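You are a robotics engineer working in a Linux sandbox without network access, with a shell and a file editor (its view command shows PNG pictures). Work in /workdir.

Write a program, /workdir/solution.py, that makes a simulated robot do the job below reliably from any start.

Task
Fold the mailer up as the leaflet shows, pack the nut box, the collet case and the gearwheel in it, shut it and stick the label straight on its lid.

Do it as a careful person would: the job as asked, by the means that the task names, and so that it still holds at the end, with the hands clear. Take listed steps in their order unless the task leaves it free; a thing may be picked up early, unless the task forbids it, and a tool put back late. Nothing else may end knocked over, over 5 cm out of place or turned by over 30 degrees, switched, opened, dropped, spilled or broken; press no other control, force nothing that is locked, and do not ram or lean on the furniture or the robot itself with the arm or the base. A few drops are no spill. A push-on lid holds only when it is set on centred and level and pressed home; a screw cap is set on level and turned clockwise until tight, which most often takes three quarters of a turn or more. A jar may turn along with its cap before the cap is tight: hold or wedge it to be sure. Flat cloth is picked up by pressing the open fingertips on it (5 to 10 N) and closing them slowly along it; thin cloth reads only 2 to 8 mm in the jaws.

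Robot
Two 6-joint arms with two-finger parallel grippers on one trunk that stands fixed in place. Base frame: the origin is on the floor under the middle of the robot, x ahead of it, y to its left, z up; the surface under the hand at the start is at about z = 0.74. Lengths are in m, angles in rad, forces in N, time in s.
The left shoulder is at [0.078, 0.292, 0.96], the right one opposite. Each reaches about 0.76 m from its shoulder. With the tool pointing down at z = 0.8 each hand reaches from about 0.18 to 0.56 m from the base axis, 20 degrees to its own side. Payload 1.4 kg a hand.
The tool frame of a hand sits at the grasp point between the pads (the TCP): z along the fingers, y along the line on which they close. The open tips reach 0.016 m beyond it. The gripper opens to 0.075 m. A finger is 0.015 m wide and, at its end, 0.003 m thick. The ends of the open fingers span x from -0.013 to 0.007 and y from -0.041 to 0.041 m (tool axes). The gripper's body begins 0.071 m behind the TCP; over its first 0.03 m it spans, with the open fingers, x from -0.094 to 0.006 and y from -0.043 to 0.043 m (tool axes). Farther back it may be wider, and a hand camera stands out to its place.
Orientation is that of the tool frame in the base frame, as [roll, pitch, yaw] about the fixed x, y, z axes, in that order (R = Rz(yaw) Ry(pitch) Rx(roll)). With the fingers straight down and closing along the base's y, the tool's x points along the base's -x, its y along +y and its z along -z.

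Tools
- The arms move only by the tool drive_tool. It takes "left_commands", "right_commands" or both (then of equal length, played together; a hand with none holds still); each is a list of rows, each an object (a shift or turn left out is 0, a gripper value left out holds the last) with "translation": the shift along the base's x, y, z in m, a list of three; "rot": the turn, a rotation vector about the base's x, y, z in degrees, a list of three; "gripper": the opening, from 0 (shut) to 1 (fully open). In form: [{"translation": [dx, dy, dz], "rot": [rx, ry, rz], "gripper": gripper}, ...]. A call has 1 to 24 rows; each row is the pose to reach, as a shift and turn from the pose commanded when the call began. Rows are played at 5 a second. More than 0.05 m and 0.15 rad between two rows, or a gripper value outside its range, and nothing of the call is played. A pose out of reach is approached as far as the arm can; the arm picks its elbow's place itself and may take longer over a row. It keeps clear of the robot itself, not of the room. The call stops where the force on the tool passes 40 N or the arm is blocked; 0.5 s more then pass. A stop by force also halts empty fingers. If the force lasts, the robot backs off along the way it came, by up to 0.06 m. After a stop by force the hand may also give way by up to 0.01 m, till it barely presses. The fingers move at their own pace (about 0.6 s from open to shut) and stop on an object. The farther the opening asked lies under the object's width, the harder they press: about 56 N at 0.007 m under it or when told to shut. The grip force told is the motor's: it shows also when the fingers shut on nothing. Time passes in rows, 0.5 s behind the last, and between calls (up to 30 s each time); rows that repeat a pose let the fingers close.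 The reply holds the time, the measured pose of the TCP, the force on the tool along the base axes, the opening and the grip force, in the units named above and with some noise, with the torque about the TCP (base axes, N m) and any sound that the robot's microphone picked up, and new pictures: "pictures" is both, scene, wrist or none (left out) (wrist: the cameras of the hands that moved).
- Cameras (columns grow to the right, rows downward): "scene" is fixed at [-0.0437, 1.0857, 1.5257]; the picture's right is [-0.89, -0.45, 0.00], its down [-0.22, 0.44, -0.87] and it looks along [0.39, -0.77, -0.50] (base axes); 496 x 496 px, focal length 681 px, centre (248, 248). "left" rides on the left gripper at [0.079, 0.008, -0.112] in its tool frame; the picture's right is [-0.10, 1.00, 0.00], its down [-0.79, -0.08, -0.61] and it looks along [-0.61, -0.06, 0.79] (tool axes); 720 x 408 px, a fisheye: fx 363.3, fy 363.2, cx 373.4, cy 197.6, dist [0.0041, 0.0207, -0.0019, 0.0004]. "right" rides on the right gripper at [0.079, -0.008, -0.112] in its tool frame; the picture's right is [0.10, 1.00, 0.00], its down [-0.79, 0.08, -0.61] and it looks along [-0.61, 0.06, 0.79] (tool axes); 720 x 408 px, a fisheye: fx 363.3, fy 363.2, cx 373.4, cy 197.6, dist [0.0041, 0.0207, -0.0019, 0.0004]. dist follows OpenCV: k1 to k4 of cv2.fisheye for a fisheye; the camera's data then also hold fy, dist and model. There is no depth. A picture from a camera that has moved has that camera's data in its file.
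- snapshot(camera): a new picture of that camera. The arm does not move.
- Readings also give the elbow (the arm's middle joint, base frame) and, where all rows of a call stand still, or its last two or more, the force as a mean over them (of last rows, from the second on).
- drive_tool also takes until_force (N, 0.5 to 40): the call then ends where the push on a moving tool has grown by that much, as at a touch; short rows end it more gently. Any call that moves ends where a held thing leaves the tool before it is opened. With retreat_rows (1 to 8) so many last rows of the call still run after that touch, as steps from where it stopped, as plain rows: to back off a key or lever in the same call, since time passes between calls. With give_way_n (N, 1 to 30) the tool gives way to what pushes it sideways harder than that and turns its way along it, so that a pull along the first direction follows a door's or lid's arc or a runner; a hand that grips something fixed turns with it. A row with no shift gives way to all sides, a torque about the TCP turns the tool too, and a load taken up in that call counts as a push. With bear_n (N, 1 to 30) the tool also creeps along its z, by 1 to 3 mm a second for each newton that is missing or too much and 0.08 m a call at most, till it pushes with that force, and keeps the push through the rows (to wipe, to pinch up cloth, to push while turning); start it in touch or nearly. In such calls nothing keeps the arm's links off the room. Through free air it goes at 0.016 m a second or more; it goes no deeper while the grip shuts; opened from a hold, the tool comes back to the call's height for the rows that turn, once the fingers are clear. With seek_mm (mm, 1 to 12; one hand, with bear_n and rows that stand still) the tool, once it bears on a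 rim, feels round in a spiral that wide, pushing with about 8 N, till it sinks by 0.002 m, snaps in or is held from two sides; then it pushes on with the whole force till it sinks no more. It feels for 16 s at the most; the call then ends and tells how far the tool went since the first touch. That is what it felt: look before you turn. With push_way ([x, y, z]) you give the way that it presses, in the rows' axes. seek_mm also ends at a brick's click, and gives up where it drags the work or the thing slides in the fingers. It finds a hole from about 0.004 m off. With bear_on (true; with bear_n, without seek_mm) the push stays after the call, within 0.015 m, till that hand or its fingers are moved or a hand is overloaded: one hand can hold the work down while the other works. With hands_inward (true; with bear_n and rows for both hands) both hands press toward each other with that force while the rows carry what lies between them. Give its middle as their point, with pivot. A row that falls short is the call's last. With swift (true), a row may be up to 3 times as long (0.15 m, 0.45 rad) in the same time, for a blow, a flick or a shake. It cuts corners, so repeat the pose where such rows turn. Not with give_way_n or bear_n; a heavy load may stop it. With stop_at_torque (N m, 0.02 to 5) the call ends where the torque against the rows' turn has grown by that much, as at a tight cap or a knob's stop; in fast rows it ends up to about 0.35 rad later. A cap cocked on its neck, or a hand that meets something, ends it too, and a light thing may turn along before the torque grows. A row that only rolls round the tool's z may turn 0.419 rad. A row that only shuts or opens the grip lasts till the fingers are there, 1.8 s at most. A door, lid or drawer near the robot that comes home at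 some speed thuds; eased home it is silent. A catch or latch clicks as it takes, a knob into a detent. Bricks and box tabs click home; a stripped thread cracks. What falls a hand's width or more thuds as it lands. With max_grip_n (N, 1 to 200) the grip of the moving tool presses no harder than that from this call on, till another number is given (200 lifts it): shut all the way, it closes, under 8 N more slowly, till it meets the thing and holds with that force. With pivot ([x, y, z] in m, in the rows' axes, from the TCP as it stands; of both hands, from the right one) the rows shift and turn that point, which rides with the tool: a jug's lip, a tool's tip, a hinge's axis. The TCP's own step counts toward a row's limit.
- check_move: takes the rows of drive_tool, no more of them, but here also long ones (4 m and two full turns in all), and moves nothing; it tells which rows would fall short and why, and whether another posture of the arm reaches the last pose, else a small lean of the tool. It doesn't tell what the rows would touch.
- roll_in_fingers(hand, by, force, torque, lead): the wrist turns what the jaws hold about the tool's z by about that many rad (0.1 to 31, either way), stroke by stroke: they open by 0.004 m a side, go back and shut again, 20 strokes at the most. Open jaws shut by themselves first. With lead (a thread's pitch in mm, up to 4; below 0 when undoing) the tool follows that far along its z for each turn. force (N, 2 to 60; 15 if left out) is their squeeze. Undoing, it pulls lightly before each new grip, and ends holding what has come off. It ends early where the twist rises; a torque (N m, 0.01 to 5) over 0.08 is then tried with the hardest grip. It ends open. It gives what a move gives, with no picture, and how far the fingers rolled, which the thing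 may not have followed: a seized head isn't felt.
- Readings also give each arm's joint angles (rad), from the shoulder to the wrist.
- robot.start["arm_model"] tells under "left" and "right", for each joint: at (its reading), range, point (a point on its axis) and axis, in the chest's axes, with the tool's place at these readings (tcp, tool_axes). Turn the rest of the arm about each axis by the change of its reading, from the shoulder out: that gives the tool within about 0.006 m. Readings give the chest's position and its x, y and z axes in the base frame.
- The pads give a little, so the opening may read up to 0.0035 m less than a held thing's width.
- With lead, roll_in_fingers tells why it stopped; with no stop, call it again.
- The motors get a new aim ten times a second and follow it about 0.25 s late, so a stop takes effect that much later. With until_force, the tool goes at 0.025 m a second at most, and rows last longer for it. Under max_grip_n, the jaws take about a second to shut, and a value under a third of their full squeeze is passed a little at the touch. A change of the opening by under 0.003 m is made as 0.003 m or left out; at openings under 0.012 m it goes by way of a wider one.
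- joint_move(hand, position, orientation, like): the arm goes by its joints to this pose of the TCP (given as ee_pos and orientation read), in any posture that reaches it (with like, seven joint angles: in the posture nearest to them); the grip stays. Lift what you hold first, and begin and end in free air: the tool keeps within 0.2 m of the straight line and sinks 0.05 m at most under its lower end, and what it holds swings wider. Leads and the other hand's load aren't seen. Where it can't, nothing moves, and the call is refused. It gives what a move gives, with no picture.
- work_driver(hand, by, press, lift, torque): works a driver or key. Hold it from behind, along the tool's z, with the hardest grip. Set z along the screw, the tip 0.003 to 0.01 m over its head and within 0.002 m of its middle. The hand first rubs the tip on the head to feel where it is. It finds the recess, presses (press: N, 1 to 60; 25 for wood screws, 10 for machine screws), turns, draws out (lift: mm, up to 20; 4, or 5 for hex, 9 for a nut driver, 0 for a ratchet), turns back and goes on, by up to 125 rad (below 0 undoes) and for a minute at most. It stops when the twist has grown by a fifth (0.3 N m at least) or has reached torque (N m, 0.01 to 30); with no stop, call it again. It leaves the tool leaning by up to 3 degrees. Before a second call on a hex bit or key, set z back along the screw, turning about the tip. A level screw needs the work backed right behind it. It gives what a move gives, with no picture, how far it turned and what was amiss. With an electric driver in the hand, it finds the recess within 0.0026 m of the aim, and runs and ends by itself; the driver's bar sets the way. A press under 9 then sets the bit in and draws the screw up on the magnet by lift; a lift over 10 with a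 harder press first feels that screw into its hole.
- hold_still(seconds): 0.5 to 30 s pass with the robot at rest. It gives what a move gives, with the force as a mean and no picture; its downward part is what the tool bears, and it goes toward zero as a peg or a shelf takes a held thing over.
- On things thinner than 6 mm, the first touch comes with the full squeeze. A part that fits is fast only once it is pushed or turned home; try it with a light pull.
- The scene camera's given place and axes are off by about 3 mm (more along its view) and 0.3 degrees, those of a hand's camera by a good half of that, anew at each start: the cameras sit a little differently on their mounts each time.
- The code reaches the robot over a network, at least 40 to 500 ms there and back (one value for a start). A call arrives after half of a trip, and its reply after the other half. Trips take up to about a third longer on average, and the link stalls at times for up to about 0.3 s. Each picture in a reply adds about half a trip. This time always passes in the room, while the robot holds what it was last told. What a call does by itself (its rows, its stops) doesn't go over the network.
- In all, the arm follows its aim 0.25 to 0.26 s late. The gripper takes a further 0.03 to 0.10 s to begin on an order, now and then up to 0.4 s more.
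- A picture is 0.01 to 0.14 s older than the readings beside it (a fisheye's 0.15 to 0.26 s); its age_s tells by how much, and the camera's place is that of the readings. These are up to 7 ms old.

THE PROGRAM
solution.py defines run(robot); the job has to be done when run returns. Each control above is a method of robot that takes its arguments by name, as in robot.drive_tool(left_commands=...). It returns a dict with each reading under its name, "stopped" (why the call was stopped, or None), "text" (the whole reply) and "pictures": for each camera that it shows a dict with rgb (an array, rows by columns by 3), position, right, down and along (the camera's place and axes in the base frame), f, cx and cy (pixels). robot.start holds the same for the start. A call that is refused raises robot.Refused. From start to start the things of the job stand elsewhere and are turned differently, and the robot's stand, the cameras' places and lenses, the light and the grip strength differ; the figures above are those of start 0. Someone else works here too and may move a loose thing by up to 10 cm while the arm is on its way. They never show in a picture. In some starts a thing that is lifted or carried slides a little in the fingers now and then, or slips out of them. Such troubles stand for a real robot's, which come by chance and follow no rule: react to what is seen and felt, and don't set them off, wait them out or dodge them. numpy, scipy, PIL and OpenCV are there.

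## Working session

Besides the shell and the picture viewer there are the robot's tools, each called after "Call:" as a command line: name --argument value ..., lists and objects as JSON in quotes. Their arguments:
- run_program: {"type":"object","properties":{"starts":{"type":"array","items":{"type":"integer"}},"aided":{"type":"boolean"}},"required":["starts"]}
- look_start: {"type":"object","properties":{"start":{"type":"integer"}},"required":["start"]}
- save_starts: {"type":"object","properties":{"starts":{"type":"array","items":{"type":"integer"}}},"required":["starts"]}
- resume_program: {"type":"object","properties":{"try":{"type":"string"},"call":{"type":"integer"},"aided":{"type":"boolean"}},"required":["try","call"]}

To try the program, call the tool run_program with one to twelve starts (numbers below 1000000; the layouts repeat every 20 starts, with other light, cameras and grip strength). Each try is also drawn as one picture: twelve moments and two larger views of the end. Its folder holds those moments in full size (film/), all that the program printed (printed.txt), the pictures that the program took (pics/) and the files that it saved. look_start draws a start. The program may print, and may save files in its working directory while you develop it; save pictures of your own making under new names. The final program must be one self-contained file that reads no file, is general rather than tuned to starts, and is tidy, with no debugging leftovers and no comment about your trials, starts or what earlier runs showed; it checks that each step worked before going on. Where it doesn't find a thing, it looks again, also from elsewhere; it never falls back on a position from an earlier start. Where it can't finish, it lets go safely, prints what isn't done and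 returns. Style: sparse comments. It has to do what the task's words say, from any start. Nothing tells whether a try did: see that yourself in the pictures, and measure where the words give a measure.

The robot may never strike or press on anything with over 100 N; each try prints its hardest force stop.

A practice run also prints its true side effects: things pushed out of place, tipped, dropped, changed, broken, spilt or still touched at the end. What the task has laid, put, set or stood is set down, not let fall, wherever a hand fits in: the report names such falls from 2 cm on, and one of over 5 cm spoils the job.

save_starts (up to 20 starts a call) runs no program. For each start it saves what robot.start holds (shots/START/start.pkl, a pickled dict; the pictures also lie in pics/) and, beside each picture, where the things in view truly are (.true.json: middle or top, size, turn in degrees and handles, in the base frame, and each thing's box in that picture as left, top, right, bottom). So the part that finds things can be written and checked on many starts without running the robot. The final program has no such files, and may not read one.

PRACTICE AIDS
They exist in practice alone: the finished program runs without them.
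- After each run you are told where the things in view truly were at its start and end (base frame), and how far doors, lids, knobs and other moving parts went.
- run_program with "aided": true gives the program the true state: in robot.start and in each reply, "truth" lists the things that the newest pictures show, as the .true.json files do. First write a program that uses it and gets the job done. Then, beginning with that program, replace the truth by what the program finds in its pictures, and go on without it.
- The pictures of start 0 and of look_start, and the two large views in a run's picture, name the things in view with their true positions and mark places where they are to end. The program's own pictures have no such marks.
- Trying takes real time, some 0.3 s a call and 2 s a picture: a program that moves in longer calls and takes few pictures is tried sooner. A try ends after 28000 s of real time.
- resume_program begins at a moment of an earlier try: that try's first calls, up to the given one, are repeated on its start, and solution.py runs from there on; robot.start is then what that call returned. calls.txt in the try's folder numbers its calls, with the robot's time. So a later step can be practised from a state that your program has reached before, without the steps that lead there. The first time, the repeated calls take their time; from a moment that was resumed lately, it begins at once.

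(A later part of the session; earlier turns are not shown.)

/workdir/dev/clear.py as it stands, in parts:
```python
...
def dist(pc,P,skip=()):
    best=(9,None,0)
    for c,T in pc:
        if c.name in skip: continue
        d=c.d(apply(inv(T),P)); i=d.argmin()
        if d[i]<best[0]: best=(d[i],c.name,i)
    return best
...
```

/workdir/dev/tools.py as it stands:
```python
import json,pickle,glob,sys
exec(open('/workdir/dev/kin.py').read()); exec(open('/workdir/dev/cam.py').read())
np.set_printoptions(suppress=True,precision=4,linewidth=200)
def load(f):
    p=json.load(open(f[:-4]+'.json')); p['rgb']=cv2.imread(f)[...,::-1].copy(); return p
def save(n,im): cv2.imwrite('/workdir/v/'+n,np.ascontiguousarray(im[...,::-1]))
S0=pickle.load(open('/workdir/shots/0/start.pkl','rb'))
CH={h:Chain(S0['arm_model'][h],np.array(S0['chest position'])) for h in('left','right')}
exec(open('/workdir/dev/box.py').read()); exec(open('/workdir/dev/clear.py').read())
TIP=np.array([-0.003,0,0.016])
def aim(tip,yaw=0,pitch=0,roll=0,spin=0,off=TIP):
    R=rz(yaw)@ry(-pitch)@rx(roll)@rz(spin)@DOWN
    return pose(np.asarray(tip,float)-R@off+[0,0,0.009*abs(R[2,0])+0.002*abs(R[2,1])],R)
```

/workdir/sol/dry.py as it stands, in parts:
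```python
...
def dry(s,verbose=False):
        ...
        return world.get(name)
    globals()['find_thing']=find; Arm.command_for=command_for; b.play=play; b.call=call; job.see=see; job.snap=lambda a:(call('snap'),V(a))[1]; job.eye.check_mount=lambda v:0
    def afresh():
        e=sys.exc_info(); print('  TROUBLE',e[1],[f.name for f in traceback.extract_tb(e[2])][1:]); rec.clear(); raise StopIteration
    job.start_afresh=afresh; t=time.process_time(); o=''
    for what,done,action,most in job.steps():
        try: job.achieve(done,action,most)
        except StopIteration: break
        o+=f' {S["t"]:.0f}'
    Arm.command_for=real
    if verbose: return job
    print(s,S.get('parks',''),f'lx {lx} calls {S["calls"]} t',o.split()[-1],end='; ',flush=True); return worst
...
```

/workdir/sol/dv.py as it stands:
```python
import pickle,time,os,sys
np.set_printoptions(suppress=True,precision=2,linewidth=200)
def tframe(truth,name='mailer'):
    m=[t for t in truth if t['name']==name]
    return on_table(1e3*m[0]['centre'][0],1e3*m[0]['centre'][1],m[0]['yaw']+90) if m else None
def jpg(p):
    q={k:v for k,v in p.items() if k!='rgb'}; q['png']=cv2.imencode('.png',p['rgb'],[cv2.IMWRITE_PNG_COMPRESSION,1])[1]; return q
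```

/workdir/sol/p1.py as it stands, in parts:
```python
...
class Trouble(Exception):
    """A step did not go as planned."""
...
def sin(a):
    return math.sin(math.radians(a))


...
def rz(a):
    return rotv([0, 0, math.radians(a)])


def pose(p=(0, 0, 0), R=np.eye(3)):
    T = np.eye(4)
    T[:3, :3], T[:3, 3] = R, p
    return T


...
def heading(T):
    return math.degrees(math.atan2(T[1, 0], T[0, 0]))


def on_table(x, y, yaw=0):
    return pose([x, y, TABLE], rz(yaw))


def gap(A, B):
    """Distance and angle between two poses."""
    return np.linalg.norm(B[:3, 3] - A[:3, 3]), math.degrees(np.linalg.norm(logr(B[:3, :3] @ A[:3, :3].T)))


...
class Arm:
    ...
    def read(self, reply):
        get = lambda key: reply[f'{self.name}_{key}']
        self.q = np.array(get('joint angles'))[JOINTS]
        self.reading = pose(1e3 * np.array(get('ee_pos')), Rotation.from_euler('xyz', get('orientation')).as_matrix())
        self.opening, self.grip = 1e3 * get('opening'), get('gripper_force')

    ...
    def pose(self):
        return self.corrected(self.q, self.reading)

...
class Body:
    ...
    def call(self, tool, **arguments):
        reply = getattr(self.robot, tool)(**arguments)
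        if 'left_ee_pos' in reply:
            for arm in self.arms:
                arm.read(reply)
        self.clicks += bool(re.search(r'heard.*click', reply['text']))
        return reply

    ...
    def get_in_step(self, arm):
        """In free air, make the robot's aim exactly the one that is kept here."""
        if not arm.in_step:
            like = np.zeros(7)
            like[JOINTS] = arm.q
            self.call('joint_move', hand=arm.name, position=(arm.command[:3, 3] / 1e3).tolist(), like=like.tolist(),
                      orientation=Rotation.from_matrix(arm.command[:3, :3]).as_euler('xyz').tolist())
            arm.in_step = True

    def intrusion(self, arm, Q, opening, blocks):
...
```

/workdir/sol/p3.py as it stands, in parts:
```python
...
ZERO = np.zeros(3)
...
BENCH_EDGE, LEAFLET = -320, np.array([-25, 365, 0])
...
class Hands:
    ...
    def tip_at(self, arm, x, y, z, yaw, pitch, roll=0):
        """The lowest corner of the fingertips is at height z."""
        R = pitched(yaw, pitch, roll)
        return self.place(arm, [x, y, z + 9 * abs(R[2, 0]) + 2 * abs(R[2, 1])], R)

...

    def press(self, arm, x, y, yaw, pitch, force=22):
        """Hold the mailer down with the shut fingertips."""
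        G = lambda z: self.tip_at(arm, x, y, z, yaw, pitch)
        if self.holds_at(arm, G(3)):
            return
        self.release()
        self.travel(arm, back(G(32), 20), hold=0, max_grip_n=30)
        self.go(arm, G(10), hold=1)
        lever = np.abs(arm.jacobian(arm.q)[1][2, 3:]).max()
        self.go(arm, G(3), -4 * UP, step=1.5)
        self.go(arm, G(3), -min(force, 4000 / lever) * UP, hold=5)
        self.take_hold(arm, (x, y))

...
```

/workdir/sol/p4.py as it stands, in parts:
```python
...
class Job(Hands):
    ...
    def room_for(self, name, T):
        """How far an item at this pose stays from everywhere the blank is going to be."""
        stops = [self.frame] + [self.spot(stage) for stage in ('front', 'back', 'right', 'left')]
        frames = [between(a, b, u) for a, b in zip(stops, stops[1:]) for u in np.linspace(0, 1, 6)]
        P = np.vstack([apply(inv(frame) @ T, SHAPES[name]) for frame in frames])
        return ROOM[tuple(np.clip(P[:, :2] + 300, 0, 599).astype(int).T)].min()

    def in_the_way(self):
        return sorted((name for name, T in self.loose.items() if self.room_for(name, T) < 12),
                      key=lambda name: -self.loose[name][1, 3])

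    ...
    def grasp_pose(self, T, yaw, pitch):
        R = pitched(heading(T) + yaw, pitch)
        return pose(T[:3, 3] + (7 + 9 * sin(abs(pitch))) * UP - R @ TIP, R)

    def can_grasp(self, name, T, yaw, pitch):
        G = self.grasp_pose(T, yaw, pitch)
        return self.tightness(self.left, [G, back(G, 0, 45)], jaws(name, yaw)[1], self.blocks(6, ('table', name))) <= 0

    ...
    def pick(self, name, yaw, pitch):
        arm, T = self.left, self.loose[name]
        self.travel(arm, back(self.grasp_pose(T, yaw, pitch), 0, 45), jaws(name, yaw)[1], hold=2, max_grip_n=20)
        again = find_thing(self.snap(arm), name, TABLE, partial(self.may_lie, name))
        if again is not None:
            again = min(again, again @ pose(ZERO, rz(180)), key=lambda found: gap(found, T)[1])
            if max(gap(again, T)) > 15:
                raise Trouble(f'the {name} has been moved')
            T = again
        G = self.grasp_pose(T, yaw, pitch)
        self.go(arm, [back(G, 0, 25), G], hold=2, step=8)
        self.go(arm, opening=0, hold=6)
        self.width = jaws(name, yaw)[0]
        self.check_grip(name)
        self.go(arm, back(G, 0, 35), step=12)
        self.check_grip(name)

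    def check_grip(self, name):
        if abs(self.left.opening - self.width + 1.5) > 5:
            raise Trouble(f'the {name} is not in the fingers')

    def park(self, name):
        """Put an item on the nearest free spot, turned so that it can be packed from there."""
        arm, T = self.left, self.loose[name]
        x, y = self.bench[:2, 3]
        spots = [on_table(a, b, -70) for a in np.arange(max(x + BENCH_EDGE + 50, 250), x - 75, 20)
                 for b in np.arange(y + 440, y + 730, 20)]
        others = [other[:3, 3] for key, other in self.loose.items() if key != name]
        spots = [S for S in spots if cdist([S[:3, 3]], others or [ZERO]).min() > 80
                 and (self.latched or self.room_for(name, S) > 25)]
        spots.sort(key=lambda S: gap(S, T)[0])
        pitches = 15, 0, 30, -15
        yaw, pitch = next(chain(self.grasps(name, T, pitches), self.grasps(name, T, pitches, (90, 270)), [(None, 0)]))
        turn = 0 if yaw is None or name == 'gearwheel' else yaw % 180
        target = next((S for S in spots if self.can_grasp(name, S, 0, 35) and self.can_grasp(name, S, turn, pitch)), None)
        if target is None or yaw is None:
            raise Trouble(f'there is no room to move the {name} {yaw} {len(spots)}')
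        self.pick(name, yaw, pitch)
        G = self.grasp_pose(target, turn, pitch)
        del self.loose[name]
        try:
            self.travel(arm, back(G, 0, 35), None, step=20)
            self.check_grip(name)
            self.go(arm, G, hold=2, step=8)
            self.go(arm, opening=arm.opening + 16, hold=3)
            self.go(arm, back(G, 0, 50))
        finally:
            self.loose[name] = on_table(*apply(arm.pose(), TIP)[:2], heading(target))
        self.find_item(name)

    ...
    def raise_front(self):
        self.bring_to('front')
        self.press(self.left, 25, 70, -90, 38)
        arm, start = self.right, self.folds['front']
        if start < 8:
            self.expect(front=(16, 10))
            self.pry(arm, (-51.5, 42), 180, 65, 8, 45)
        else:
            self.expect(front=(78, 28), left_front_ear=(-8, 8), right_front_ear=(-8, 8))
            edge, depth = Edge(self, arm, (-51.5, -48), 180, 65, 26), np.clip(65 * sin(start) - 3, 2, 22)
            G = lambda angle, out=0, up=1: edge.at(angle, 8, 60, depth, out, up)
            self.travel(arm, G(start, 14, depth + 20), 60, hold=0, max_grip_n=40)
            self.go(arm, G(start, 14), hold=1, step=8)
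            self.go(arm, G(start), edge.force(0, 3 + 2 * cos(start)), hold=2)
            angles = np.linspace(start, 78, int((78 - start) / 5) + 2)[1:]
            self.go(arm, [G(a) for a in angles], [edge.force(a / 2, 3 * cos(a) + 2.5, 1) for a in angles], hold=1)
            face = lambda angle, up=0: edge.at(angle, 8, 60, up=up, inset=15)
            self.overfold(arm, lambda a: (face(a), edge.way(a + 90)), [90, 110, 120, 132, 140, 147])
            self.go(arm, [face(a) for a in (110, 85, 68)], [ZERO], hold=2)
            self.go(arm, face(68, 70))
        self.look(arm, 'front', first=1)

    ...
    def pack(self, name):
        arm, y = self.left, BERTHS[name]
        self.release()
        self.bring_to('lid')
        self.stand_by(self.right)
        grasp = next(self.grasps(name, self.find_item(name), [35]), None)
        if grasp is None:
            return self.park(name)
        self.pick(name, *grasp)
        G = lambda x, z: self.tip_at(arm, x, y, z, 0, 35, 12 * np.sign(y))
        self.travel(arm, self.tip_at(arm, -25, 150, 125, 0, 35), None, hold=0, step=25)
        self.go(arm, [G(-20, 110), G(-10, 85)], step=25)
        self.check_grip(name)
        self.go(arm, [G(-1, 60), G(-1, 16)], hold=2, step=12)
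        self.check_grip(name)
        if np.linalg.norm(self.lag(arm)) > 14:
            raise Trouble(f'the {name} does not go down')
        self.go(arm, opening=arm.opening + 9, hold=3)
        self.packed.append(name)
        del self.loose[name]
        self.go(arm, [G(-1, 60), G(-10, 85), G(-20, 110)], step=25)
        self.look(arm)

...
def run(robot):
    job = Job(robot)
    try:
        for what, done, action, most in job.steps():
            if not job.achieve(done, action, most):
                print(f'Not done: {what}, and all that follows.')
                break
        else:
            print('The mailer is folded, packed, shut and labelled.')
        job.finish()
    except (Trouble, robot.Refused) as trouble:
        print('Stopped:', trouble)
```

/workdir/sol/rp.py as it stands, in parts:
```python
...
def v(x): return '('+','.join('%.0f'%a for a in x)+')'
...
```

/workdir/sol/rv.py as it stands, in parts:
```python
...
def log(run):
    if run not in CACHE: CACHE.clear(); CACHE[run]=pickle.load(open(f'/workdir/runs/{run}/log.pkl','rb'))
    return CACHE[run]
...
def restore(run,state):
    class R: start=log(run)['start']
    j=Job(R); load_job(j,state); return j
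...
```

```bash
cd /workdir/sol; export OMP_NUM_THREADS=1 OPENBLAS_NUM_THREADS=1
python3 - <<'E'
import re
def sub(f,a,b,n=1):
    s=open(f).read(); assert s.count(a)>=1,(f,a); open(f,'w').write(s.replace(a,b) if n==0 else s.replace(a,b,n))
open('ed.py','w').write("def sub(f,a,b,n=1):\n    s=open(f).read(); assert s.count(a)>=1,(f,a); assert n==0 or s.count(a)==1,('many',a); open(f,'w').write(s.replace(a,b))\n")
sub('p3.py','def press(self, arm, x, y, yaw, pitch, force=22):','def press(self, arm, x, y, yaw, pitch, force=22, roll=0):')
sub('p3.py','G = lambda z: self.tip_at(arm, x, y, z, yaw, pitch)\n        if self.holds_at','G = lambda z: self.tip_at(arm, x, y, z, yaw, pitch, roll)\n        if self.holds_at')
sub('p4.py','self.press(self.left, 25, 70, -90, 38)','self.press(self.left, 40, 66, -90, 38, roll=-10)')
E
ONLY='^raise_front' python3 dry.py 9 2
```

```text
9 c lx 0.56 calls 622 t 1699; 2 ccp lx 0.46 calls 684 t 1874; raise_front.bring_to.slide l dev5 2:-10
raise_front.bring_to.slide r label 2:11
raise_front.pry r CMD 9:-3 2:6
raise_front.pry.travel r hand 2:6
```

```bash
cd /workdir/sol; export OMP_NUM_THREADS=1 OPENBLAS_NUM_THREADS=1
sed -i 's/roll=-10)/roll=12)/' p4.py; ONLY='^raise_front' python3 dry.py 9 2
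```

```text
9 c lx 0.56 calls 622 t 1699; 2 ccp lx 0.46 calls 684 t 1877; raise_front.bring_to.slide l dev5 2:-10
raise_front.bring_to.slide r label 2:11
raise_front.look.travel r CMD 9:11
raise_front.pry r CMD 9:-16 2:-6
raise_front.pry r hand 9:6 2:6
raise_front.pry.travel r CMD 9:-2 2:5
raise_front.pry.travel r hand 9:6
```

```bash
cd /workdir/sol; export OMP_NUM_THREADS=1 OPENBLAS_NUM_THREADS=1
python3 - <<'E'
from ed import sub
sub('dry.py',"        o+=f' {S[\"t\"]:.0f}'\n","        o+=f' {S[\"t\"]:.0f}'\n        if os.environ.get('STOP','~') in what: break\n")
E
for v in "42, 66, -90, 38, roll=-20" "42, 76, -90, 45, roll=-15" "42, 76, -75, 45, roll=-15" "42, 76, -90, 52, roll=-12"; do sed -i -E "s/self.press\(self.left, 4[0-9], [0-9]+, .*roll=.*\)/self.press(self.left, $v)/" p4.py; echo; echo "## $v";  STOP='front wall' ONLY='^raise_front.(pr|[lr] )' python3 dry.py 9 2 0 5; done
```

```text
## 42, 66, -90, 38, roll=-20
9 c lx 0.56 calls 76 t 204; 2 cc lx 0.46 calls 109 t 304; 0  lx 0.61 calls 61 t 166; 5 c lx 0.46 calls 76 t 206; raise_front.press l leaflet 2:-6 5:-6
raise_front.press.travel l dev2 0:-5
raise_front.press.travel l leaflet 2:8 5:8

## 42, 76, -90, 45, roll=-15
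9 c lx 0.56 calls 76 t 204; 2 cc lx 0.46 calls 109 t 302; 0  lx 0.61 calls 60 t 163; 5 c lx 0.46 calls 76 t 205; raise_front.press l leaflet 2:-4 5:-4
raise_front.press.travel l leaflet 2:11 5:11
raise_front.pry r CMD 9:12 5:14

## 42, 76, -75, 45, roll=-15
9 c lx 0.56 calls 76 t 202; 2 cc lx 0.46 calls 109 t 302; 0  lx 0.61 calls 60 t 162; 5 c lx 0.46 calls 76 t 206; raise_front.pry r CMD 9:11 0:13 5:8

## 42, 76, -90, 52, roll=-12
9 c lx 0.56 calls 76 t 203; 2 cc lx 0.46 calls 109 t 303; 0  lx 0.61 calls 60 t 163; 5 c lx 0.46 calls 76 t 205; raise_front.press l leaflet 2:-4 5:-4
raise_front.press.travel l leaflet 2:9 5:9
```

```bash
cd /workdir/sol; export OMP_NUM_THREADS=1 OPENBLAS_NUM_THREADS=1
for v in "42, 74, -78, 50, roll=-13" ; do sed -i -E "s/self.press\(self.left, 4[0-9], [0-9]+, .*roll=.*\)/self.press(self.left, $v)/" p4.py; echo; echo "## $v";  STOP='front wall' ONLY='^raise_front.(pr|[lr] )' python3 dry.py 9 2 0 5 12 13; done
python3 rp.py 098_start10 c 53 82 | tail -30 | cut -c1-190
```

```text
## 42, 74, -78, 50, roll=-13
9 c lx 0.56 calls 76 t 202; 2 cc lx 0.46 calls 109 t 303; 0  lx 0.61 calls 60 t 162; 5 c lx 0.46 calls 76 t 206; 12 c lx 0.51 calls 75 t 209; 13  lx 0.56 calls 61 t 172; raise_front.pry r CMD 9:14 5:8 12:6
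53 136 look_at:1022.snap:979 snap M(9,7,1,0)  
54 141 stand_by:976.travel:969  l(-97,253,234) lag(1,0,0) f(0,0,0) o0  
55 147 slide:1429.travel:969  l(-30,227,35) lag(-1,-2,-2) f(0,0,0) o56 M(9,7,1,0)  
56 152 slide:1429.travel:969  r(68,-137,35) lag(-38,19,-48) f(0,0,0) o56 M(9,7,1,0)  
57 155 slide:1429.travel:969  r(68,-137,35) lag(-1,0,-1) f(0,0,0) o56 M(9,7,1,0)  
58 156 bring_to:1394.slide:1430  l(-30,226,6) lag(-0,-1,-1) f(0,0,0) o56 r(68,-136,6) lag(-0,0,-2) f(0,0,0) o56 M(9,7,1,0)  
59 158 bring_to:1394.slide:1431  l(-30,226,0) lag(1,-1,-1) f(0,0,-4) o56 r(68,-136,0) lag(-1,2,-1) f(0,0,-4) o56 M(9,7,1,0)  
60 160 bring_to:1394.slide:1433  l(-30,218,1) lag(-1,0,-0) f(1,-4,-3) o56 r(68,-128,1) lag(-1,-1,-0) f(-1,4,-3) o56 M(9,6,1,0)  
61 165 bring_to:1394.slide:1435  l(-47,198,1) lag(-9,-13,-0) f(3,-3,-2) o56 r(199,-65,1) lag(66,42,1) f(-3,3,-2) o56 M(44,-8,13,0)  
62 167 bring_to:1394.slide:1435  l(-47,198,1) lag(-8,-11,-0) f(3,-3,-2) o56 r(199,-65,1) lag(55,38,1) f(-3,3,-2) o56 M(50,-10,15,0)  
63 168 bring_to:1394.slide:1436  l(-47,198,1) lag(-1,-8,-0) f(0,0,0) o56 r(199,-65,1) lag(38,32,0) f(0,0,0) o56 M(57,-12,19,0)  
64 170 bring_to:1394.slide:1437  l(-52,208,41) lag(2,0,3) f(0,0,0) o56 r(205,-76,41) lag(3,1,1) f(0,0,0) o56 M(60,-14,20,0)  
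65 175 stand_by:976.travel:969  l(-49,298,234) lag(0,1,1) f(0,0,0) o0  
66 181 look:1007.travel:969  r(-50,-130,172) lag(-1,-1,0) f(0,0,0) o0  
67 181 look:1008.snap:979 snap M(-19,7,-7,0)  
68 186 stand_by:976.travel:969  r(15,-270,234) lag(1,-0,0) f(0,0,0) o0  
69 191 slide:1429.travel:969  l(-85,137,35) lag(-29,-37,-49) f(0,0,0) o56 M(10,5,0,0)  
70 193 slide:1429.travel:969  l(-85,137,35) lag(-1,-0,-1) f(0,0,0) o56 M(10,5,0,0)  
71 199 slide:1429.travel:969  r(-85,-137,35) lag(-67,47,-67) f(0,0,0) o56 M(10,5,0,0)  
72 202 slide:1429.travel:969  r(-85,-137,35) lag(-0,0,-0) f(0,0,0) o56 M(10,5,0,0)  
73 204 bring_to:1394.slide:1430  l(-85,136,6) lag(-0,-1,-0) f(0,0,0) o56 r(-85,-136,6) lag(-0,1,-1) f(0,0,0) o56 M(10,5,0,0)  
74 206 bring_to:1394.slide:1431  l(-85,136,0) lag(-0,-2,-1) f(0,0,-4) o56 r(-85,-136,0) lag(0,1,-3) f(0,0,-4) o56 M(10,5,0,0)  
75 208 bring_to:1394.slide:1433  l(-85,128,1) lag(-1,3,0) f(-0,-4,-3) o56 r(-85,-128,3) lag(-1,2,0) f(0,4,-3) o56 M(11,3,1,0)  
76 210 bring_to:1394.slide:1435  l(-72,118,1) lag(7,-3,0) f(1,-4,-2) o56 r(-39,-136,3) lag(3,-5,1) f(-1,4,-2) o56 M(34,9,9,0)  
77 212 bring_to:1394.slide:1436  l(-72,118,1) lag(4,-3,-0) f(0,0,0) o56 r(-39,-136,3) lag(1,-0,-0) f(0,0,0) o56 M(36,7,9,0)  
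78 213 bring_to:1394.slide:1437  l(-73,130,41) lag(3,0,2) f(0,0,0) o56 r(-37,-148,43) lag(1,0,2) f(0,0,0) o56 M(36,7,9,0)  
79 219 stand_by:976.travel:969  l(-49,298,234) lag(-9,47,57) f(0,0,0) o0  
80 221 stand_by:976.travel:969  l(-49,298,234) lag(0,1,1) f(0,0,0) o0  
81 226 look:1007.travel:969  r(-50,-130,172) lag(1,1,2) f(0,0,0) o0  
82 226 look:1008.snap:979 snap M(7,9,2,0)  
```

```bash
cd /workdir/sol; export OMP_NUM_THREADS=1 OPENBLAS_NUM_THREADS=1
cat > t31.py <<'E'
exec(open('rv.py').read().split("if __name__")[0])
L=log('098_start5'); j=restore('098_start5',L['acts'][2]['cp']); print({k:rp.v([*T[:2,3],heading(T)]) for k,T in j.loose.items()},j.bench[:2,3],j.in_the_way())
name='gearwheel'; x,y=j.bench[:2,3]
for a in np.arange(210,x-50,20):
    o=''
    for b in np.arange(y+400,y+760,20):
        S=on_table(a,b,-70); d=min(math.dist(T[:2,3],(a,b)) for k,T in j.loose.items() if k!=name)
        o+=' '+('R' if j.room_for(name,S)<=25 else 'o' if d<62 else ''.join('01'[int(j.can_grasp(name,S,t,p))] for t,p in((0,35),(0,15),(30,35),(-20,35)))+'*'*(d<80)).ljust(5)
    print('%.0f'%a,o)
E
python3 t31.py
```

```text
{'collet case': '(333,471,-71)', 'nut box': '(216,336,-12)', 'gearwheel': '(372,394,0)'} [ 461.2 -178.7] ['gearwheel']
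210  R     R     R     R     o     o     o     o     o     0000* 0000  0000  0000  0000  0000  0010  0010  0000 
230  R     R     R     R     R     R     o     o     o     0000* 0000  0000  0000  0000  0010  0010  0010  0010 
250  R     R     R     R     R     R     R     R     o     0100* 0110  0110  0110  0110  0010  0010  0010  0010 
270  R     R     R     R     R     R     R     R     R     0100  0110  0110* 0010* 0010* 0010* 0010  0010  0010 
290  R     R     R     R     R     R     R     R     R     R     0000* o     o     o     o     0010* 0010  0010 
310  R     R     R     R     R     R     R     R     R     R     o     o     o     o     o     o     0010* 0010 
330  R     R     R     R     R     R     R     R     R     R     o     o     o     o     o     o     0110* 0010 
350  R     R     R     R     R     R     R     R     R     R     o     o     o     o     o     o     0110* 0110 
370  R     R     R     R     R     R     R     R     R     R     o     o     o     o     o     0000* 0110* 0110 
390  R     R     R     R     R     R     R     R     R     R     1110* 0110* o     o     1110* 0110* 0110  0110 
410  R     R     R     R     R     R     R     R     R     0000  0000  0000  0000* 0000* 0000  0000  0000  0000 
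```

```bash
cd /workdir/sol; export OMP_NUM_THREADS=1 OPENBLAS_NUM_THREADS=1
python3 - <<'E'
from ed import sub
sub('p4.py',"""        spots = [on_table(a, b, -70) for a in np.arange(max(x + BENCH_EDGE + 50, 250), x - 75, 20)
                 for b in np.arange(y + 440, y + 730, 20)]""","""        spots = [on_table(a, b, turn) for a in np.arange(max(x + BENCH_EDGE + 50, 250), x - 75, 25)
                 for b in np.arange(y + 440, y + 730, 20) for turn in (-70, -40)]""")
sub('p4.py',".min() > 80\n",".min() > 75\n")
sub('p4.py',"{name} {yaw} {len(spots)}')","{name}')")
sub('p4.py',"""        if again is not None:
            again = min(again, again @ pose(ZERO, rz(180)), key=lambda found: gap(found, T)[1])
            if max(gap(again, T)) > 15:
                raise Trouble(f'the {name} has been moved')
            T = again
        G = self.grasp_pose(T, yaw, pitch)
""","""        if again is None:
            raise Trouble(f'the {name} is no longer there')
        again = min(again, again @ pose(ZERO, rz(180)), key=lambda found: gap(found, T)[1])
        if max(gap(again, T)) > 15:
            raise Trouble(f'the {name} has been moved')
        G = self.grasp_pose(again, yaw, pitch)
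""")
sub('p4.py',"(7 + 9 * sin(abs(pitch)))","(3 + 9 * sin(abs(pitch)))")
sub('p4.py',"G(-1, 16)]","G(-1, 12)]")
sub('p4.py',"""        if abs(self.left.opening - self.width + 1.5) > 5:
""","""        if not (14 if name == 'gearwheel' else self.width - 7) < self.left.opening < self.width + 4:
""")
sub('p1.py',"""        reply = getattr(self.robot, tool)(**arguments)
""","""        try:
            reply = getattr(self.robot, tool)(**arguments)
        except self.robot.Refused as refusal:
            raise Trouble(str(refusal)) from None
""")
sub('p1.py',"""            self.call('joint_move', hand=arm.name, position=(arm.command[:3, 3] / 1e3).tolist(), like=like.tolist(),
                      orientation=Rotation.from_matrix(arm.command[:3, :3]).as_euler('xyz').tolist())
            arm.in_step = True
""","""            with suppress(Trouble):
                self.call('joint_move', hand=arm.name, position=(arm.command[:3, 3] / 1e3).tolist(), like=like.tolist(),
                          orientation=Rotation.from_matrix(arm.command[:3, :3]).as_euler('xyz').tolist())
                arm.in_step = True
""")
sub('p1.py',"import re\n","import re\nfrom contextlib import suppress\n")
sub('p4.py',"except (Trouble, robot.Refused) as trouble","except Trouble as trouble")
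E
./mk TMAX=1150 LAST=9
```

```text
(no output)
```

Call:
run_program --starts '[9,14,2,5]' --aided true

```text
start 9: the program ran to its end; ended at 338 s after 144 calls; force stops 0; side effects: spares box is still touched; spares box back is still touched; picture: runs/099_start9/film.png
truly, at the start (base frame, m): mailer middle [0.38, -0.086, 0.741], turned -84.0 degrees; nut box middle [0.446, 0.284, 0.748], turned 22.0 degrees; mailer inside top [0.384, -0.085, 0.743], turned -84.0 degrees; collet case middle [0.367, 0.377, 0.748], turned -94.0 degrees; gearwheel middle [0.304, 0.219, 0.748], turned -131.0 degrees; label middle [0.56, -0.28, 0.806], turned -90.0 degrees; mailer left inner wall middle [0.36, 0.1, 0.741], turned to -0.0 degrees (shut 90.0, open 0.0); mailer front wall middle [0.296, -0.095, 0.741], turned to 0.0 degrees (shut 90.0, open 0.0); mailer left wall top middle [0.364, 0.065, 0.741], turned to -0.0 degrees (shut 90.0, open 0.0); mailer left front ear middle [0.287, 0.007, 0.741], turned to -0.0 degrees (shut 90.0, open 0.0); mailer left outer wall middle [0.367, 0.03, 0.741], turned to -0.0 degrees (shut 90.0, open 0.0); mailer right front ear middle [0.308, -0.197, 0.741], turned to -0.0 degrees (shut 90.0, open 0.0); mailer left back ear middle [0.451, 0.025, 0.741], turned to 0.0 degrees (shut 90.0, open 0.0); mailer right outer wall middle [0.392, -0.201, 0.741], turned to -0.0 degrees (shut 90.0, open 0.0); mailer back wall middle [0.463, -0.077, 0.741], turned to -0.0 degrees (shut 90.0, open 0.0); leaflet middle [0.634, 0.293, 0.873], turned -91.0 degrees
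truly, at the end (base frame, m): mailer middle [0.404, -0.072, 0.742], turned -82.0 degrees; nut box middle [0.446, 0.284, 0.748], turned 22.0 degrees; mailer inside top [0.408, -0.072, 0.743], turned -82.0 degrees; collet case middle [0.367, 0.377, 0.748], turned -94.0 degrees; gearwheel middle [0.31, 0.255, 0.748], turned -142.0 degrees; label middle [0.56, -0.28, 0.806], turned -90.0 degrees; mailer left back ear middle [0.471, 0.041, 0.742], turned to 0.6 degrees (shut 90.0, open 0.0); mailer left outer wall middle [0.387, 0.042, 0.742], turned to 0.3 degrees (shut 90.0, open 0.0); mailer left wall top middle [0.382, 0.078, 0.742], turned to -0.2 degrees (shut 90.0, open 0.0); mailer back wall middle [0.487, -0.06, 0.741], turned to 0.1 degrees (shut 90.0, open 0.0); mailer left inner wall middle [0.377, 0.112, 0.742], turned to -0.1 degrees (shut 90.0, open 0.0); mailer left lid wing middle [0.554, 0.046, 0.742], turned to 0.5 degrees (shut 90.0, open 0.0); mailer left front ear middle [0.307, 0.017, 0.742], turned to 0.5 degrees (shut 90.0, open 0.0); mailer lid middle [0.569, -0.048, 0.742], turned to 0.3 degrees (shut 90.0, open 0.0); mailer front wall middle [0.321, -0.085, 0.742], turned to -0.2 degrees (shut 90.0, open 0.0); mailer right inner wall middle [0.431, -0.257, 0.742], turned to 0.2 degrees (shut 90.0, open 0.0)
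truly, parts that move: mailer left inner wall turns from 90 (shut) to 0 (open) degrees: -0 at the start, -0.1 to -0 on the way, -0.1 at the end; mailer front wall turns from 90 (shut) to 0 (open) degrees: 0 at the start, -0.2 to 8.5 on the way, -0.2 at the end; mailer left wall top turns from 90 (shut) to 0 (open) degrees: -0 at the start, -0.2 to -0 on the way, -0.2 at the end; mailer left front ear turns from 90 (shut) to 0 (open) degrees: -0 at the start, -0 to 0.6 on the way, 0.5 at the end; mailer left outer wall turns from 90 (shut) to 0 (open) degrees: -0 at the start, -0 to 2.1 on the way, 0.3 at the end; mailer right front ear turns from 90 (shut) to 0 (open) degrees: -0 at the start, -0.2 to -0 on the way, 0 at the end; mailer left back ear turns from 90 (shut) to 0 (open) degrees: 0 at the start, 0 to 0.6 on the way, 0.6 at the end; mailer right outer wall turns from 90 (shut) to 0 (open) degrees: -0 at the start, -0 to 0.5 on the way, -0 at the end
NOT DONE raising the front wall t338 troubles 0

start 14: the program ran to its end; ended at 332 s after 143 calls; force stops 0; side effects: spares box is still touched; spares box back is still touched; spares box left back ear is still touched; spares box left side is still touched; picture: runs/099_start14/film.png
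truly, at the start (base frame, m): mailer middle [0.4, -0.089, 0.741], turned -108.0 degrees; nut box middle [0.391, 0.203, 0.748], turned 142.0 degrees; mailer inside top [0.403, -0.09, 0.743], turned -108.0 degrees; collet case middle [0.435, 0.286, 0.748], turned 78.0 degrees; gearwheel middle [0.397, 0.403, 0.748], turned 139.0 degrees; label middle [0.61, -0.28, 0.806], turned -90.0 degrees; mailer right front ear middle [0.289, -0.16, 0.741], turned to -0.0 degrees (shut 90.0, open 0.0); mailer front wall middle [0.32, -0.062, 0.741], turned to 0.0 degrees (shut 90.0, open 0.0); mailer right outer wall middle [0.363, -0.199, 0.741], turned to -0.0 degrees (shut 90.0, open 0.0); mailer right wall top middle [0.352, -0.233, 0.741], turned to -0.0 degrees (shut 90.0, open 0.0); mailer right inner wall middle [0.341, -0.266, 0.741], turned to -0.0 degrees (shut 90.0, open 0.0); mailer right back ear middle [0.446, -0.212, 0.741], turned to 0.0 degrees (shut 90.0, open 0.0); mailer back wall middle [0.48, -0.115, 0.741], turned to -0.0 degrees (shut 90.0, open 0.0); mailer left front ear middle [0.354, 0.035, 0.741], turned to -0.0 degrees (shut 90.0, open 0.0); mailer left outer wall middle [0.436, 0.021, 0.741], turned to -0.0 degrees (shut 90.0, open 0.0); mailer left back ear middle [0.51, -0.017, 0.741], turned to 0.0 degrees (shut 90.0, open 0.0)
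truly, at the end (base frame, m): mailer middle [0.435, -0.063, 0.742], turned -91.0 degrees; nut box middle [0.352, 0.258, 0.748], turned 141.0 degrees; mailer inside top [0.439, -0.063, 0.743], turned -91.0 degrees; collet case middle [0.435, 0.286, 0.748], turned 78.0 degrees; gearwheel middle [0.397, 0.403, 0.748], turned 139.0 degrees; label middle [0.61, -0.28, 0.806], turned -90.0 degrees; mailer left back ear middle [0.519, 0.038, 0.741], turned to 0.0 degrees (shut 90.0, open 0.0); mailer left outer wall middle [0.437, 0.053, 0.742], turned to 0.1 degrees (shut 90.0, open 0.0); mailer left wall top middle [0.437, 0.089, 0.742], turned to -0.1 degrees (shut 90.0, open 0.0); mailer back wall middle [0.519, -0.064, 0.742], turned to 0.0 degrees (shut 90.0, open 0.0); mailer left inner wall middle [0.438, 0.123, 0.742], turned to -0.0 degrees (shut 90.0, open 0.0); mailer left lid wing middle [0.603, 0.031, 0.742], turned to 0.1 degrees (shut 90.0, open 0.0); mailer left front ear middle [0.354, 0.04, 0.742], turned to 0.1 degrees (shut 90.0, open 0.0); mailer lid middle [0.602, -0.065, 0.742], turned to 0.0 degrees (shut 90.0, open 0.0); mailer front wall middle [0.352, -0.062, 0.742], turned to -0.1 degrees (shut 90.0, open 0.0); mailer right inner wall middle [0.433, -0.25, 0.742], turned to 0.1 degrees (shut 90.0, open 0.0)
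truly, parts that move: mailer right front ear turns from 90 (shut) to 0 (open) degrees: -0 at the start, -0 to -0 on the way, 0 at the end; mailer front wall turns from 90 (shut) to 0 (open) degrees: 0 at the start, -0.3 to 7.5 on the way, -0.1 at the end; mailer right outer wall turns from 90 (shut) to 0 (open) degrees: -0 at the start, -0 to -0 on the way, -0 at the end; mailer right wall top turns from 90 (shut) to 0 (open) degrees: -0 at the start, -0 to 0.1 on the way, 0.1 at the end; mailer right inner wall turns from 90 (shut) to 0 (open) degrees: -0 at the start, -0 to 0.1 on the way, 0.1 at the end; mailer right back ear turns from 90 (shut) to 0 (open) degrees: 0 at the start, 0 to 0.8 on the way, 0.5 at the end; mailer back wall turns from 90 (shut) to 0 (open) degrees: -0 at the start, -0 to 9.6 on the way, 0 at the end; mailer left front ear turns from 90 (shut) to 0 (open) degrees: -0 at the start, -0 to 0.1 on the way, 0.1 at the end
NOT DONE raising the front wall t331 troubles 0

start 2: the program ran to its end; ended at 564 s after 208 calls; force stops 1, the hardest at 40 N; side effects: none; picture: runs/099_start2/film.png
truly, at the start (base frame, m): mailer middle [0.296, -0.203, 0.741], turned -60.0 degrees; nut box middle [0.288, 0.187, 0.748], turned -130.0 degrees; mailer inside top [0.299, -0.201, 0.743], turned -60.0 degrees; collet case middle [0.292, 0.31, 0.748], turned -179.0 degrees; gearwheel middle [0.255, 0.098, 0.748], turned 174.0 degrees; label middle [0.46, -0.38, 0.806], turned -90.0 degrees; mailer back wall middle [0.368, -0.161, 0.741], turned to -0.0 degrees (shut 90.0, open 0.0); mailer right back ear middle [0.418, -0.25, 0.741], turned to 0.0 degrees (shut 90.0, open 0.0); mailer right outer wall middle [0.354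, -0.303, 0.741], turned to -0.0 degrees (shut 90.0, open 0.0); mailer left inner wall middle [0.202, -0.042, 0.741], turned to -0.0 degrees (shut 90.0, open 0.0); mailer front wall middle [0.223, -0.245, 0.741], turned to 0.0 degrees (shut 90.0, open 0.0); mailer right wall top middle [0.372, -0.334, 0.741], turned to -0.0 degrees (shut 90.0, open 0.0); mailer lid middle [0.439, -0.119, 0.741], turned to -0.0 degrees (shut 90.0, open 0.0); mailer left back ear middle [0.315, -0.073, 0.741], turned to 0.0 degrees (shut 90.0, open 0.0); mailer left wall top middle [0.219, -0.072, 0.741], turned to -0.0 degrees (shut 90.0, open 0.0); mailer right front ear middle [0.276, -0.333, 0.741], turned to -0.0 degrees (shut 90.0, open 0.0)
truly, at the end (base frame, m): mailer middle [0.363, -0.17, 0.742], turned -85.0 degrees; nut box middle [0.288, 0.187, 0.748], turned -130.0 degrees; mailer inside top [0.367, -0.17, 0.743], turned -85.0 degrees; collet case middle [0.292, 0.31, 0.748], turned -179.0 degrees; gearwheel middle [0.359, 0.236, 0.748], turned -176.0 degrees; label middle [0.46, -0.38, 0.806], turned -90.0 degrees; mailer left inner wall middle [0.347, 0.016, 0.742], turned to 0.0 degrees (shut 90.0, open 0.0); mailer left wall top middle [0.35, -0.019, 0.742], turned to 0.0 degrees (shut 90.0, open 0.0); mailer left outer wall middle [0.353, -0.055, 0.742], turned to 0.0 degrees (shut 90.0, open 0.0); mailer left front ear middle [0.272, -0.075, 0.742], turned to 0.1 degrees (shut 90.0, open 0.0); mailer left back ear middle [0.437, -0.061, 0.742], turned to 0.5 degrees (shut 90.0, open 0.0); mailer front wall middle [0.279, -0.177, 0.742], turned to 0.0 degrees (shut 90.0, open 0.0); mailer right inner wall middle [0.378, -0.356, 0.742], turned to -0.0 degrees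 (shut 90.0, open 0.0); mailer left lid wing middle [0.521, -0.061, 0.742], turned to 0.0 degrees (shut 90.0, open 0.0); mailer back wall middle [0.447, -0.163, 0.742], turned to -0.0 degrees (shut 90.0, open 0.0); mailer right wall top middle [0.375, -0.322, 0.742], turned to 0.1 degrees (shut 90.0, open 0.0)
truly, parts that move: mailer back wall turns from 90 (shut) to 0 (open) degrees: -0 at the start, -0 to -0 on the way, -0 at the end; mailer right back ear turns from 90 (shut) to 0 (open) degrees: 0 at the start, 0 to 0.1 on the way, 0.1 at the end; mailer right outer wall turns from 90 (shut) to 0 (open) degrees: -0 at the start, -0 to 0.1 on the way, -0 at the end; mailer left inner wall turns from 90 (shut) to 0 (open) degrees: -0 at the start, -0 to -0 on the way, 0 at the end; mailer front wall turns from 90 (shut) to 0 (open) degrees: 0 at the start, 0 to 0.1 on the way, 0 at the end; mailer right wall top turns from 90 (shut) to 0 (open) degrees: -0 at the start, -0 to 0.2 on the way, 0.1 at the end; mailer lid turns from 90 (shut) to 0 (open) degrees: -0 at the start, -0 to 0.1 on the way, 0.1 at the end; mailer left back ear turns from 90 (shut) to 0 (open) degrees: 0 at the start, 0 to 0.6 on the way, 0.5 at the end
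NOT DONE raising the front wall t563 troubles 3

start 5: the program ran to its end; ended at 373 s after 144 calls; force stops 0; side effects: spares box is still touched; spares box back is still touched; spares box left back ear is still touched; spares box left side is still touched; picture: runs/099_start5/film.png
truly, at the start (base frame, m): mailer middle [0.337, 0.044, 0.741], turned -88.0 degrees; nut box middle [0.216, 0.332, 0.748], turned 170.0 degrees; mailer inside top [0.341, 0.044, 0.743], turned -88.0 degrees; collet case middle [0.333, 0.468, 0.748], turned 109.0 degrees; gearwheel middle [0.373, 0.391, 0.748], turned 47.0 degrees; label middle [0.46, -0.18, 0.806], turned -90.0 degrees; red gear guard middle [0.24, -0.485, 0.765], turned -90.0 degrees; spindle gear middle [0.35, -0.543, 0.767], turned 0.0 degrees; mailer left inner wall middle [0.332, 0.23, 0.741], turned to -0.0 degrees (shut 90.0, open 0.0); mailer left wall top middle [0.333, 0.195, 0.741], turned to -0.0 degrees (shut 90.0, open 0.0); motor module middle [0.14, -0.481, 0.766], turned -90.0 degrees; leaflet middle [0.534, 0.405, 0.873], turned -90.0 degrees; mailer left outer wall middle [0.334, 0.159, 0.741], turned to -0.0 degrees (shut 90.0, open 0.0); mailer right inner wall middle [0.342, -0.143, 0.741], turned to -0.0 degrees (shut 90.0, open 0.0); mailer left front ear middle [0.252, 0.144, 0.741], turned to -0.0 degrees (shut 90.0, open 0.0); headstock middle [0.169, -0.575, 0.776], turned -90.0 degrees
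truly, at the end (base frame, m): mailer middle [0.35, 0.044, 0.742], turned -88.0 degrees; nut box middle [0.216, 0.332, 0.748], turned 170.0 degrees; mailer inside top [0.354, 0.044, 0.743], turned -88.0 degrees; collet case middle [0.333, 0.468, 0.748], turned 109.0 degrees; gearwheel middle [0.28, 0.402, 0.748], turned 35.0 degrees; label middle [0.46, -0.18, 0.806], turned -90.0 degrees; mailer left back ear middle [0.428, 0.149, 0.741], turned to 0.0 degrees (shut 90.0, open 0.0); mailer left outer wall middle [0.345, 0.159, 0.742], turned to 0.0 degrees (shut 90.0, open 0.0); mailer left wall top middle [0.344, 0.195, 0.742], turned to 0.1 degrees (shut 90.0, open 0.0); mailer back wall middle [0.434, 0.047, 0.742], turned to 0.0 degrees (shut 90.0, open 0.0); mailer left inner wall middle [0.342, 0.23, 0.742], turned to -0.0 degrees (shut 90.0, open 0.0); mailer left lid wing middle [0.512, 0.146, 0.742], turned to 0.2 degrees (shut 90.0, open 0.0); mailer left front ear middle [0.263, 0.143, 0.742], turned to 0.1 degrees (shut 90.0, open 0.0); mailer lid middle [0.516, 0.05, 0.742], turned to 0.0 degrees (shut 90.0, open 0.0); mailer front wall middle [0.266, 0.04, 0.742], turned to -0.1 degrees (shut 90.0, open 0.0); mailer right inner wall middle [0.357, -0.143, 0.742], turned to 0.0 degrees (shut 90.0, open 0.0)
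truly, parts that move: mailer left inner wall turns from 90 (shut) to 0 (open) degrees: -0 at the start, -0 to -0 on the way, -0 at the end; mailer left wall top turns from 90 (shut) to 0 (open) degrees: -0 at the start, -0 to 0.1 on the way, 0.1 at the end; mailer left outer wall turns from 90 (shut) to 0 (open) degrees: -0 at the start, -0 to 2.1 on the way, 0 at the end; mailer right inner wall turns from 90 (shut) to 0 (open) degrees: -0 at the start, -0 to -0 on the way, 0 at the end; mailer left front ear turns from 90 (shut) to 0 (open) degrees: -0 at the start, -0 to 0.2 on the way, 0.1 at the end; mailer right front ear turns from 90 (shut) to 0 (open) degrees: -0 at the start, -0.1 to 0.2 on the way, -0.1 at the end; mailer right wall top turns from 90 (shut) to 0 (open) degrees: -0 at the start, -0 to -0 on the way, 0 at the end; mailer right outer wall turns from 90 (shut) to 0 (open) degrees: -0 at the start, -0 to -0 on the way, -0 at the end
NOT DONE raising the front wall t372 troubles 0
```

```bash
cd /workdir/sol; export OMP_NUM_THREADS=1; python3 rp.py 099 a | cut -c1-700; python3 rp.py 099_start5 c 33 64 | cut -c1-150 | sed 's/raise_front:[0-9]*\.//'
```

```text
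== 099_start2 NOT DONE raising the front wall t563
0@0  | 1@22  | 2@36  | 2@116  | 2@129  | 2@142  | 2@155  !!stopped in row 6 (left h.. the commanded pose is now the mea @raise_front:1473.pry:1110 n159 | 2@174  !!stopped in row 6 (left h..anded pose is now the measured one @raise_front:1469.press:1068 n179 | 2@191  !!stopped in row 6 (left h..anded pose is now the measured one @raise_front:1469.press:1068 n196
== 099_start5 NOT DONE raising the front wall t372
0@0  | 1@20  | 2@33 back0^9 | 2@66 back0^9 | 2@79 back0^9 | 2@92 back0^9 | 2@105 back0^9 | 2@118 back0^9 | 2@131 back0^9
== 099_start9 NOT DONE raising the front wall t338
0@0  | 1@20  | 2@33 back0^9 | 2@66 back0^8 | 2@79 front-0^8 back0^9 | 2@92 back0^9 | 2@105 back0^9 | 2@118 back0^10 | 2@131 back0^9
== 099_start14 NOT DONE raising the front wall t331
0@0  | 1@19  | 2@32 back0^10 | 2@65 back0^9 | 2@78 back0^9 | 2@91 back0^9 | 2@104 back0^9 | 2@117 back0^9 | 2@130 back0^10
== 099_start5 NOT DONE raising the front wall t372
33 85 look_at:1027.snap:984 snap M(-2,1,0,0)  
34 91 stand_by:981.travel:974  l(-28,270,234) lag(0,-0,1) f(0,0,0) o0  
35 97 slide:1434.travel:974  l(-68,137,35) lag(-34,-39,-48) f(0,0,0) o56  
36 99 slide:1434.travel:974  l(-68,137,35) lag(-2,0,-0) f(0,0,0) o56  
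37 105 slide:1434.travel:974  r(-68,-137,35) lag(-22,27,-39) f(0,0,0) o56  
38 107 slide:1434.travel:974  r(-68,-137,35) lag(-1,1,-2) f(0,0,0) o56  
39 108 bring_to:1399.slide:1435  l(-68,136,6) lag(-1,3,2) f(0,0,0) o56 r(-68,-136,6) lag(0,-0,-1) f(0,0,0) o56  
40 110 bring_to:1399.slide:1436  l(-68,136,0) lag(-1,1,-1) f(0,0,-4) o56 r(-68,-136,0) lag(1,1,-0) f(0,0,-4) o56  
41 112 bring_to:1399.slide:1438  l(-68,128,1) lag(-2,4,-0) f(-0,-5,-3) o57 r(-68,-128,0) lag(0,1,-1) f(0,5,-3) o56  
42 114 bring_to:1399.slide:1440  l(-51,129,1) lag(11,4,-1) f(-0,-4,-2) o57 r(-59,-126,0) lag(8,2,-0) f(0,4,-2) o56  
43 116 bring_to:1399.slide:1441  l(-51,129,1) lag(9,1,-1) f(0,0,0) o56 r(-59,-126,0) lag(5,5,-0) f(0,0,0) o56  
44 118 bring_to:1399.slide:1442  l(-50,141,41) lag(3,1,2) f(0,0,0) o56 r(-59,-138,40) lag(2,2,3) f(0,0,0) o56  
45 123 stand_by:981.travel:974  l(-49,298,234) lag(-15,46,58) f(0,0,0) o0  
46 126 stand_by:981.travel:974  l(-49,298,234) lag(-1,2,2) f(0,0,0) o0  
47 130 look:1012.travel:974  r(-50,-130,172) lag(0,1,3) f(0,0,0) o0  
48 130 look:1013.snap:984 snap M(-8,2,0,0)  
49 137 press:1064.travel:974  l(43,90,52) lag(5,-61,-50) f(0,0,0) o0  
50 140 press:1064.travel:974  l(43,90,52) lag(-1,-1,-1) f(0,0,0) o0  
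51 141 press:1065  l(42,74,17) lag(-0,0,-2) f(0,0,0) o0  
52 143 press:1067  l(42,74,10) lag(-2,-2,-2) f(0,0,-4) o0  
53 145 press:1068  l(42,74,10) lag(-1,-4,2) f(0,0,-22) o0  
54 150 pry:1108.travel:974  r(-126,42,35) lag(-21,27,-31) f(0,0,0) o54  
55 152 pry:1108.travel:974  r(-126,42,35) lag(-0,2,-1) f(0,0,0) o54  
56 154 pry:1109  r(-123,42,6) lag(-1,0,-4) f(0,0,0) o54  
57 156 pry:1110  r(-123,42,0) lag(1,3,-1) f(0,0,-4) o54  
58 158 pry:1112  r(-118,42,1) lag(-5,-0,-1) f(7,1,-4) o54  
59 161 pry:1115  r(-92,42,47) lag(14,1,12) f(6,1,-3) o55  
60 161 pry:1116.wait:314 snap M(-1,-0,1,9) front6 back9 
61 164 pry:1116.wait:314 hold  
62 166 pry:1117  r(-92,42,47) lag(4,-1,1) f(0,0,0) o54  
63 168 pry:1118  r(-126,42,60) lag(-1,1,2) f(0,0,0) o54  
64 173 look:1012.travel:974  r(-20,-170,173) lag(-0,-60,22) f(0,0,0) o0  
```

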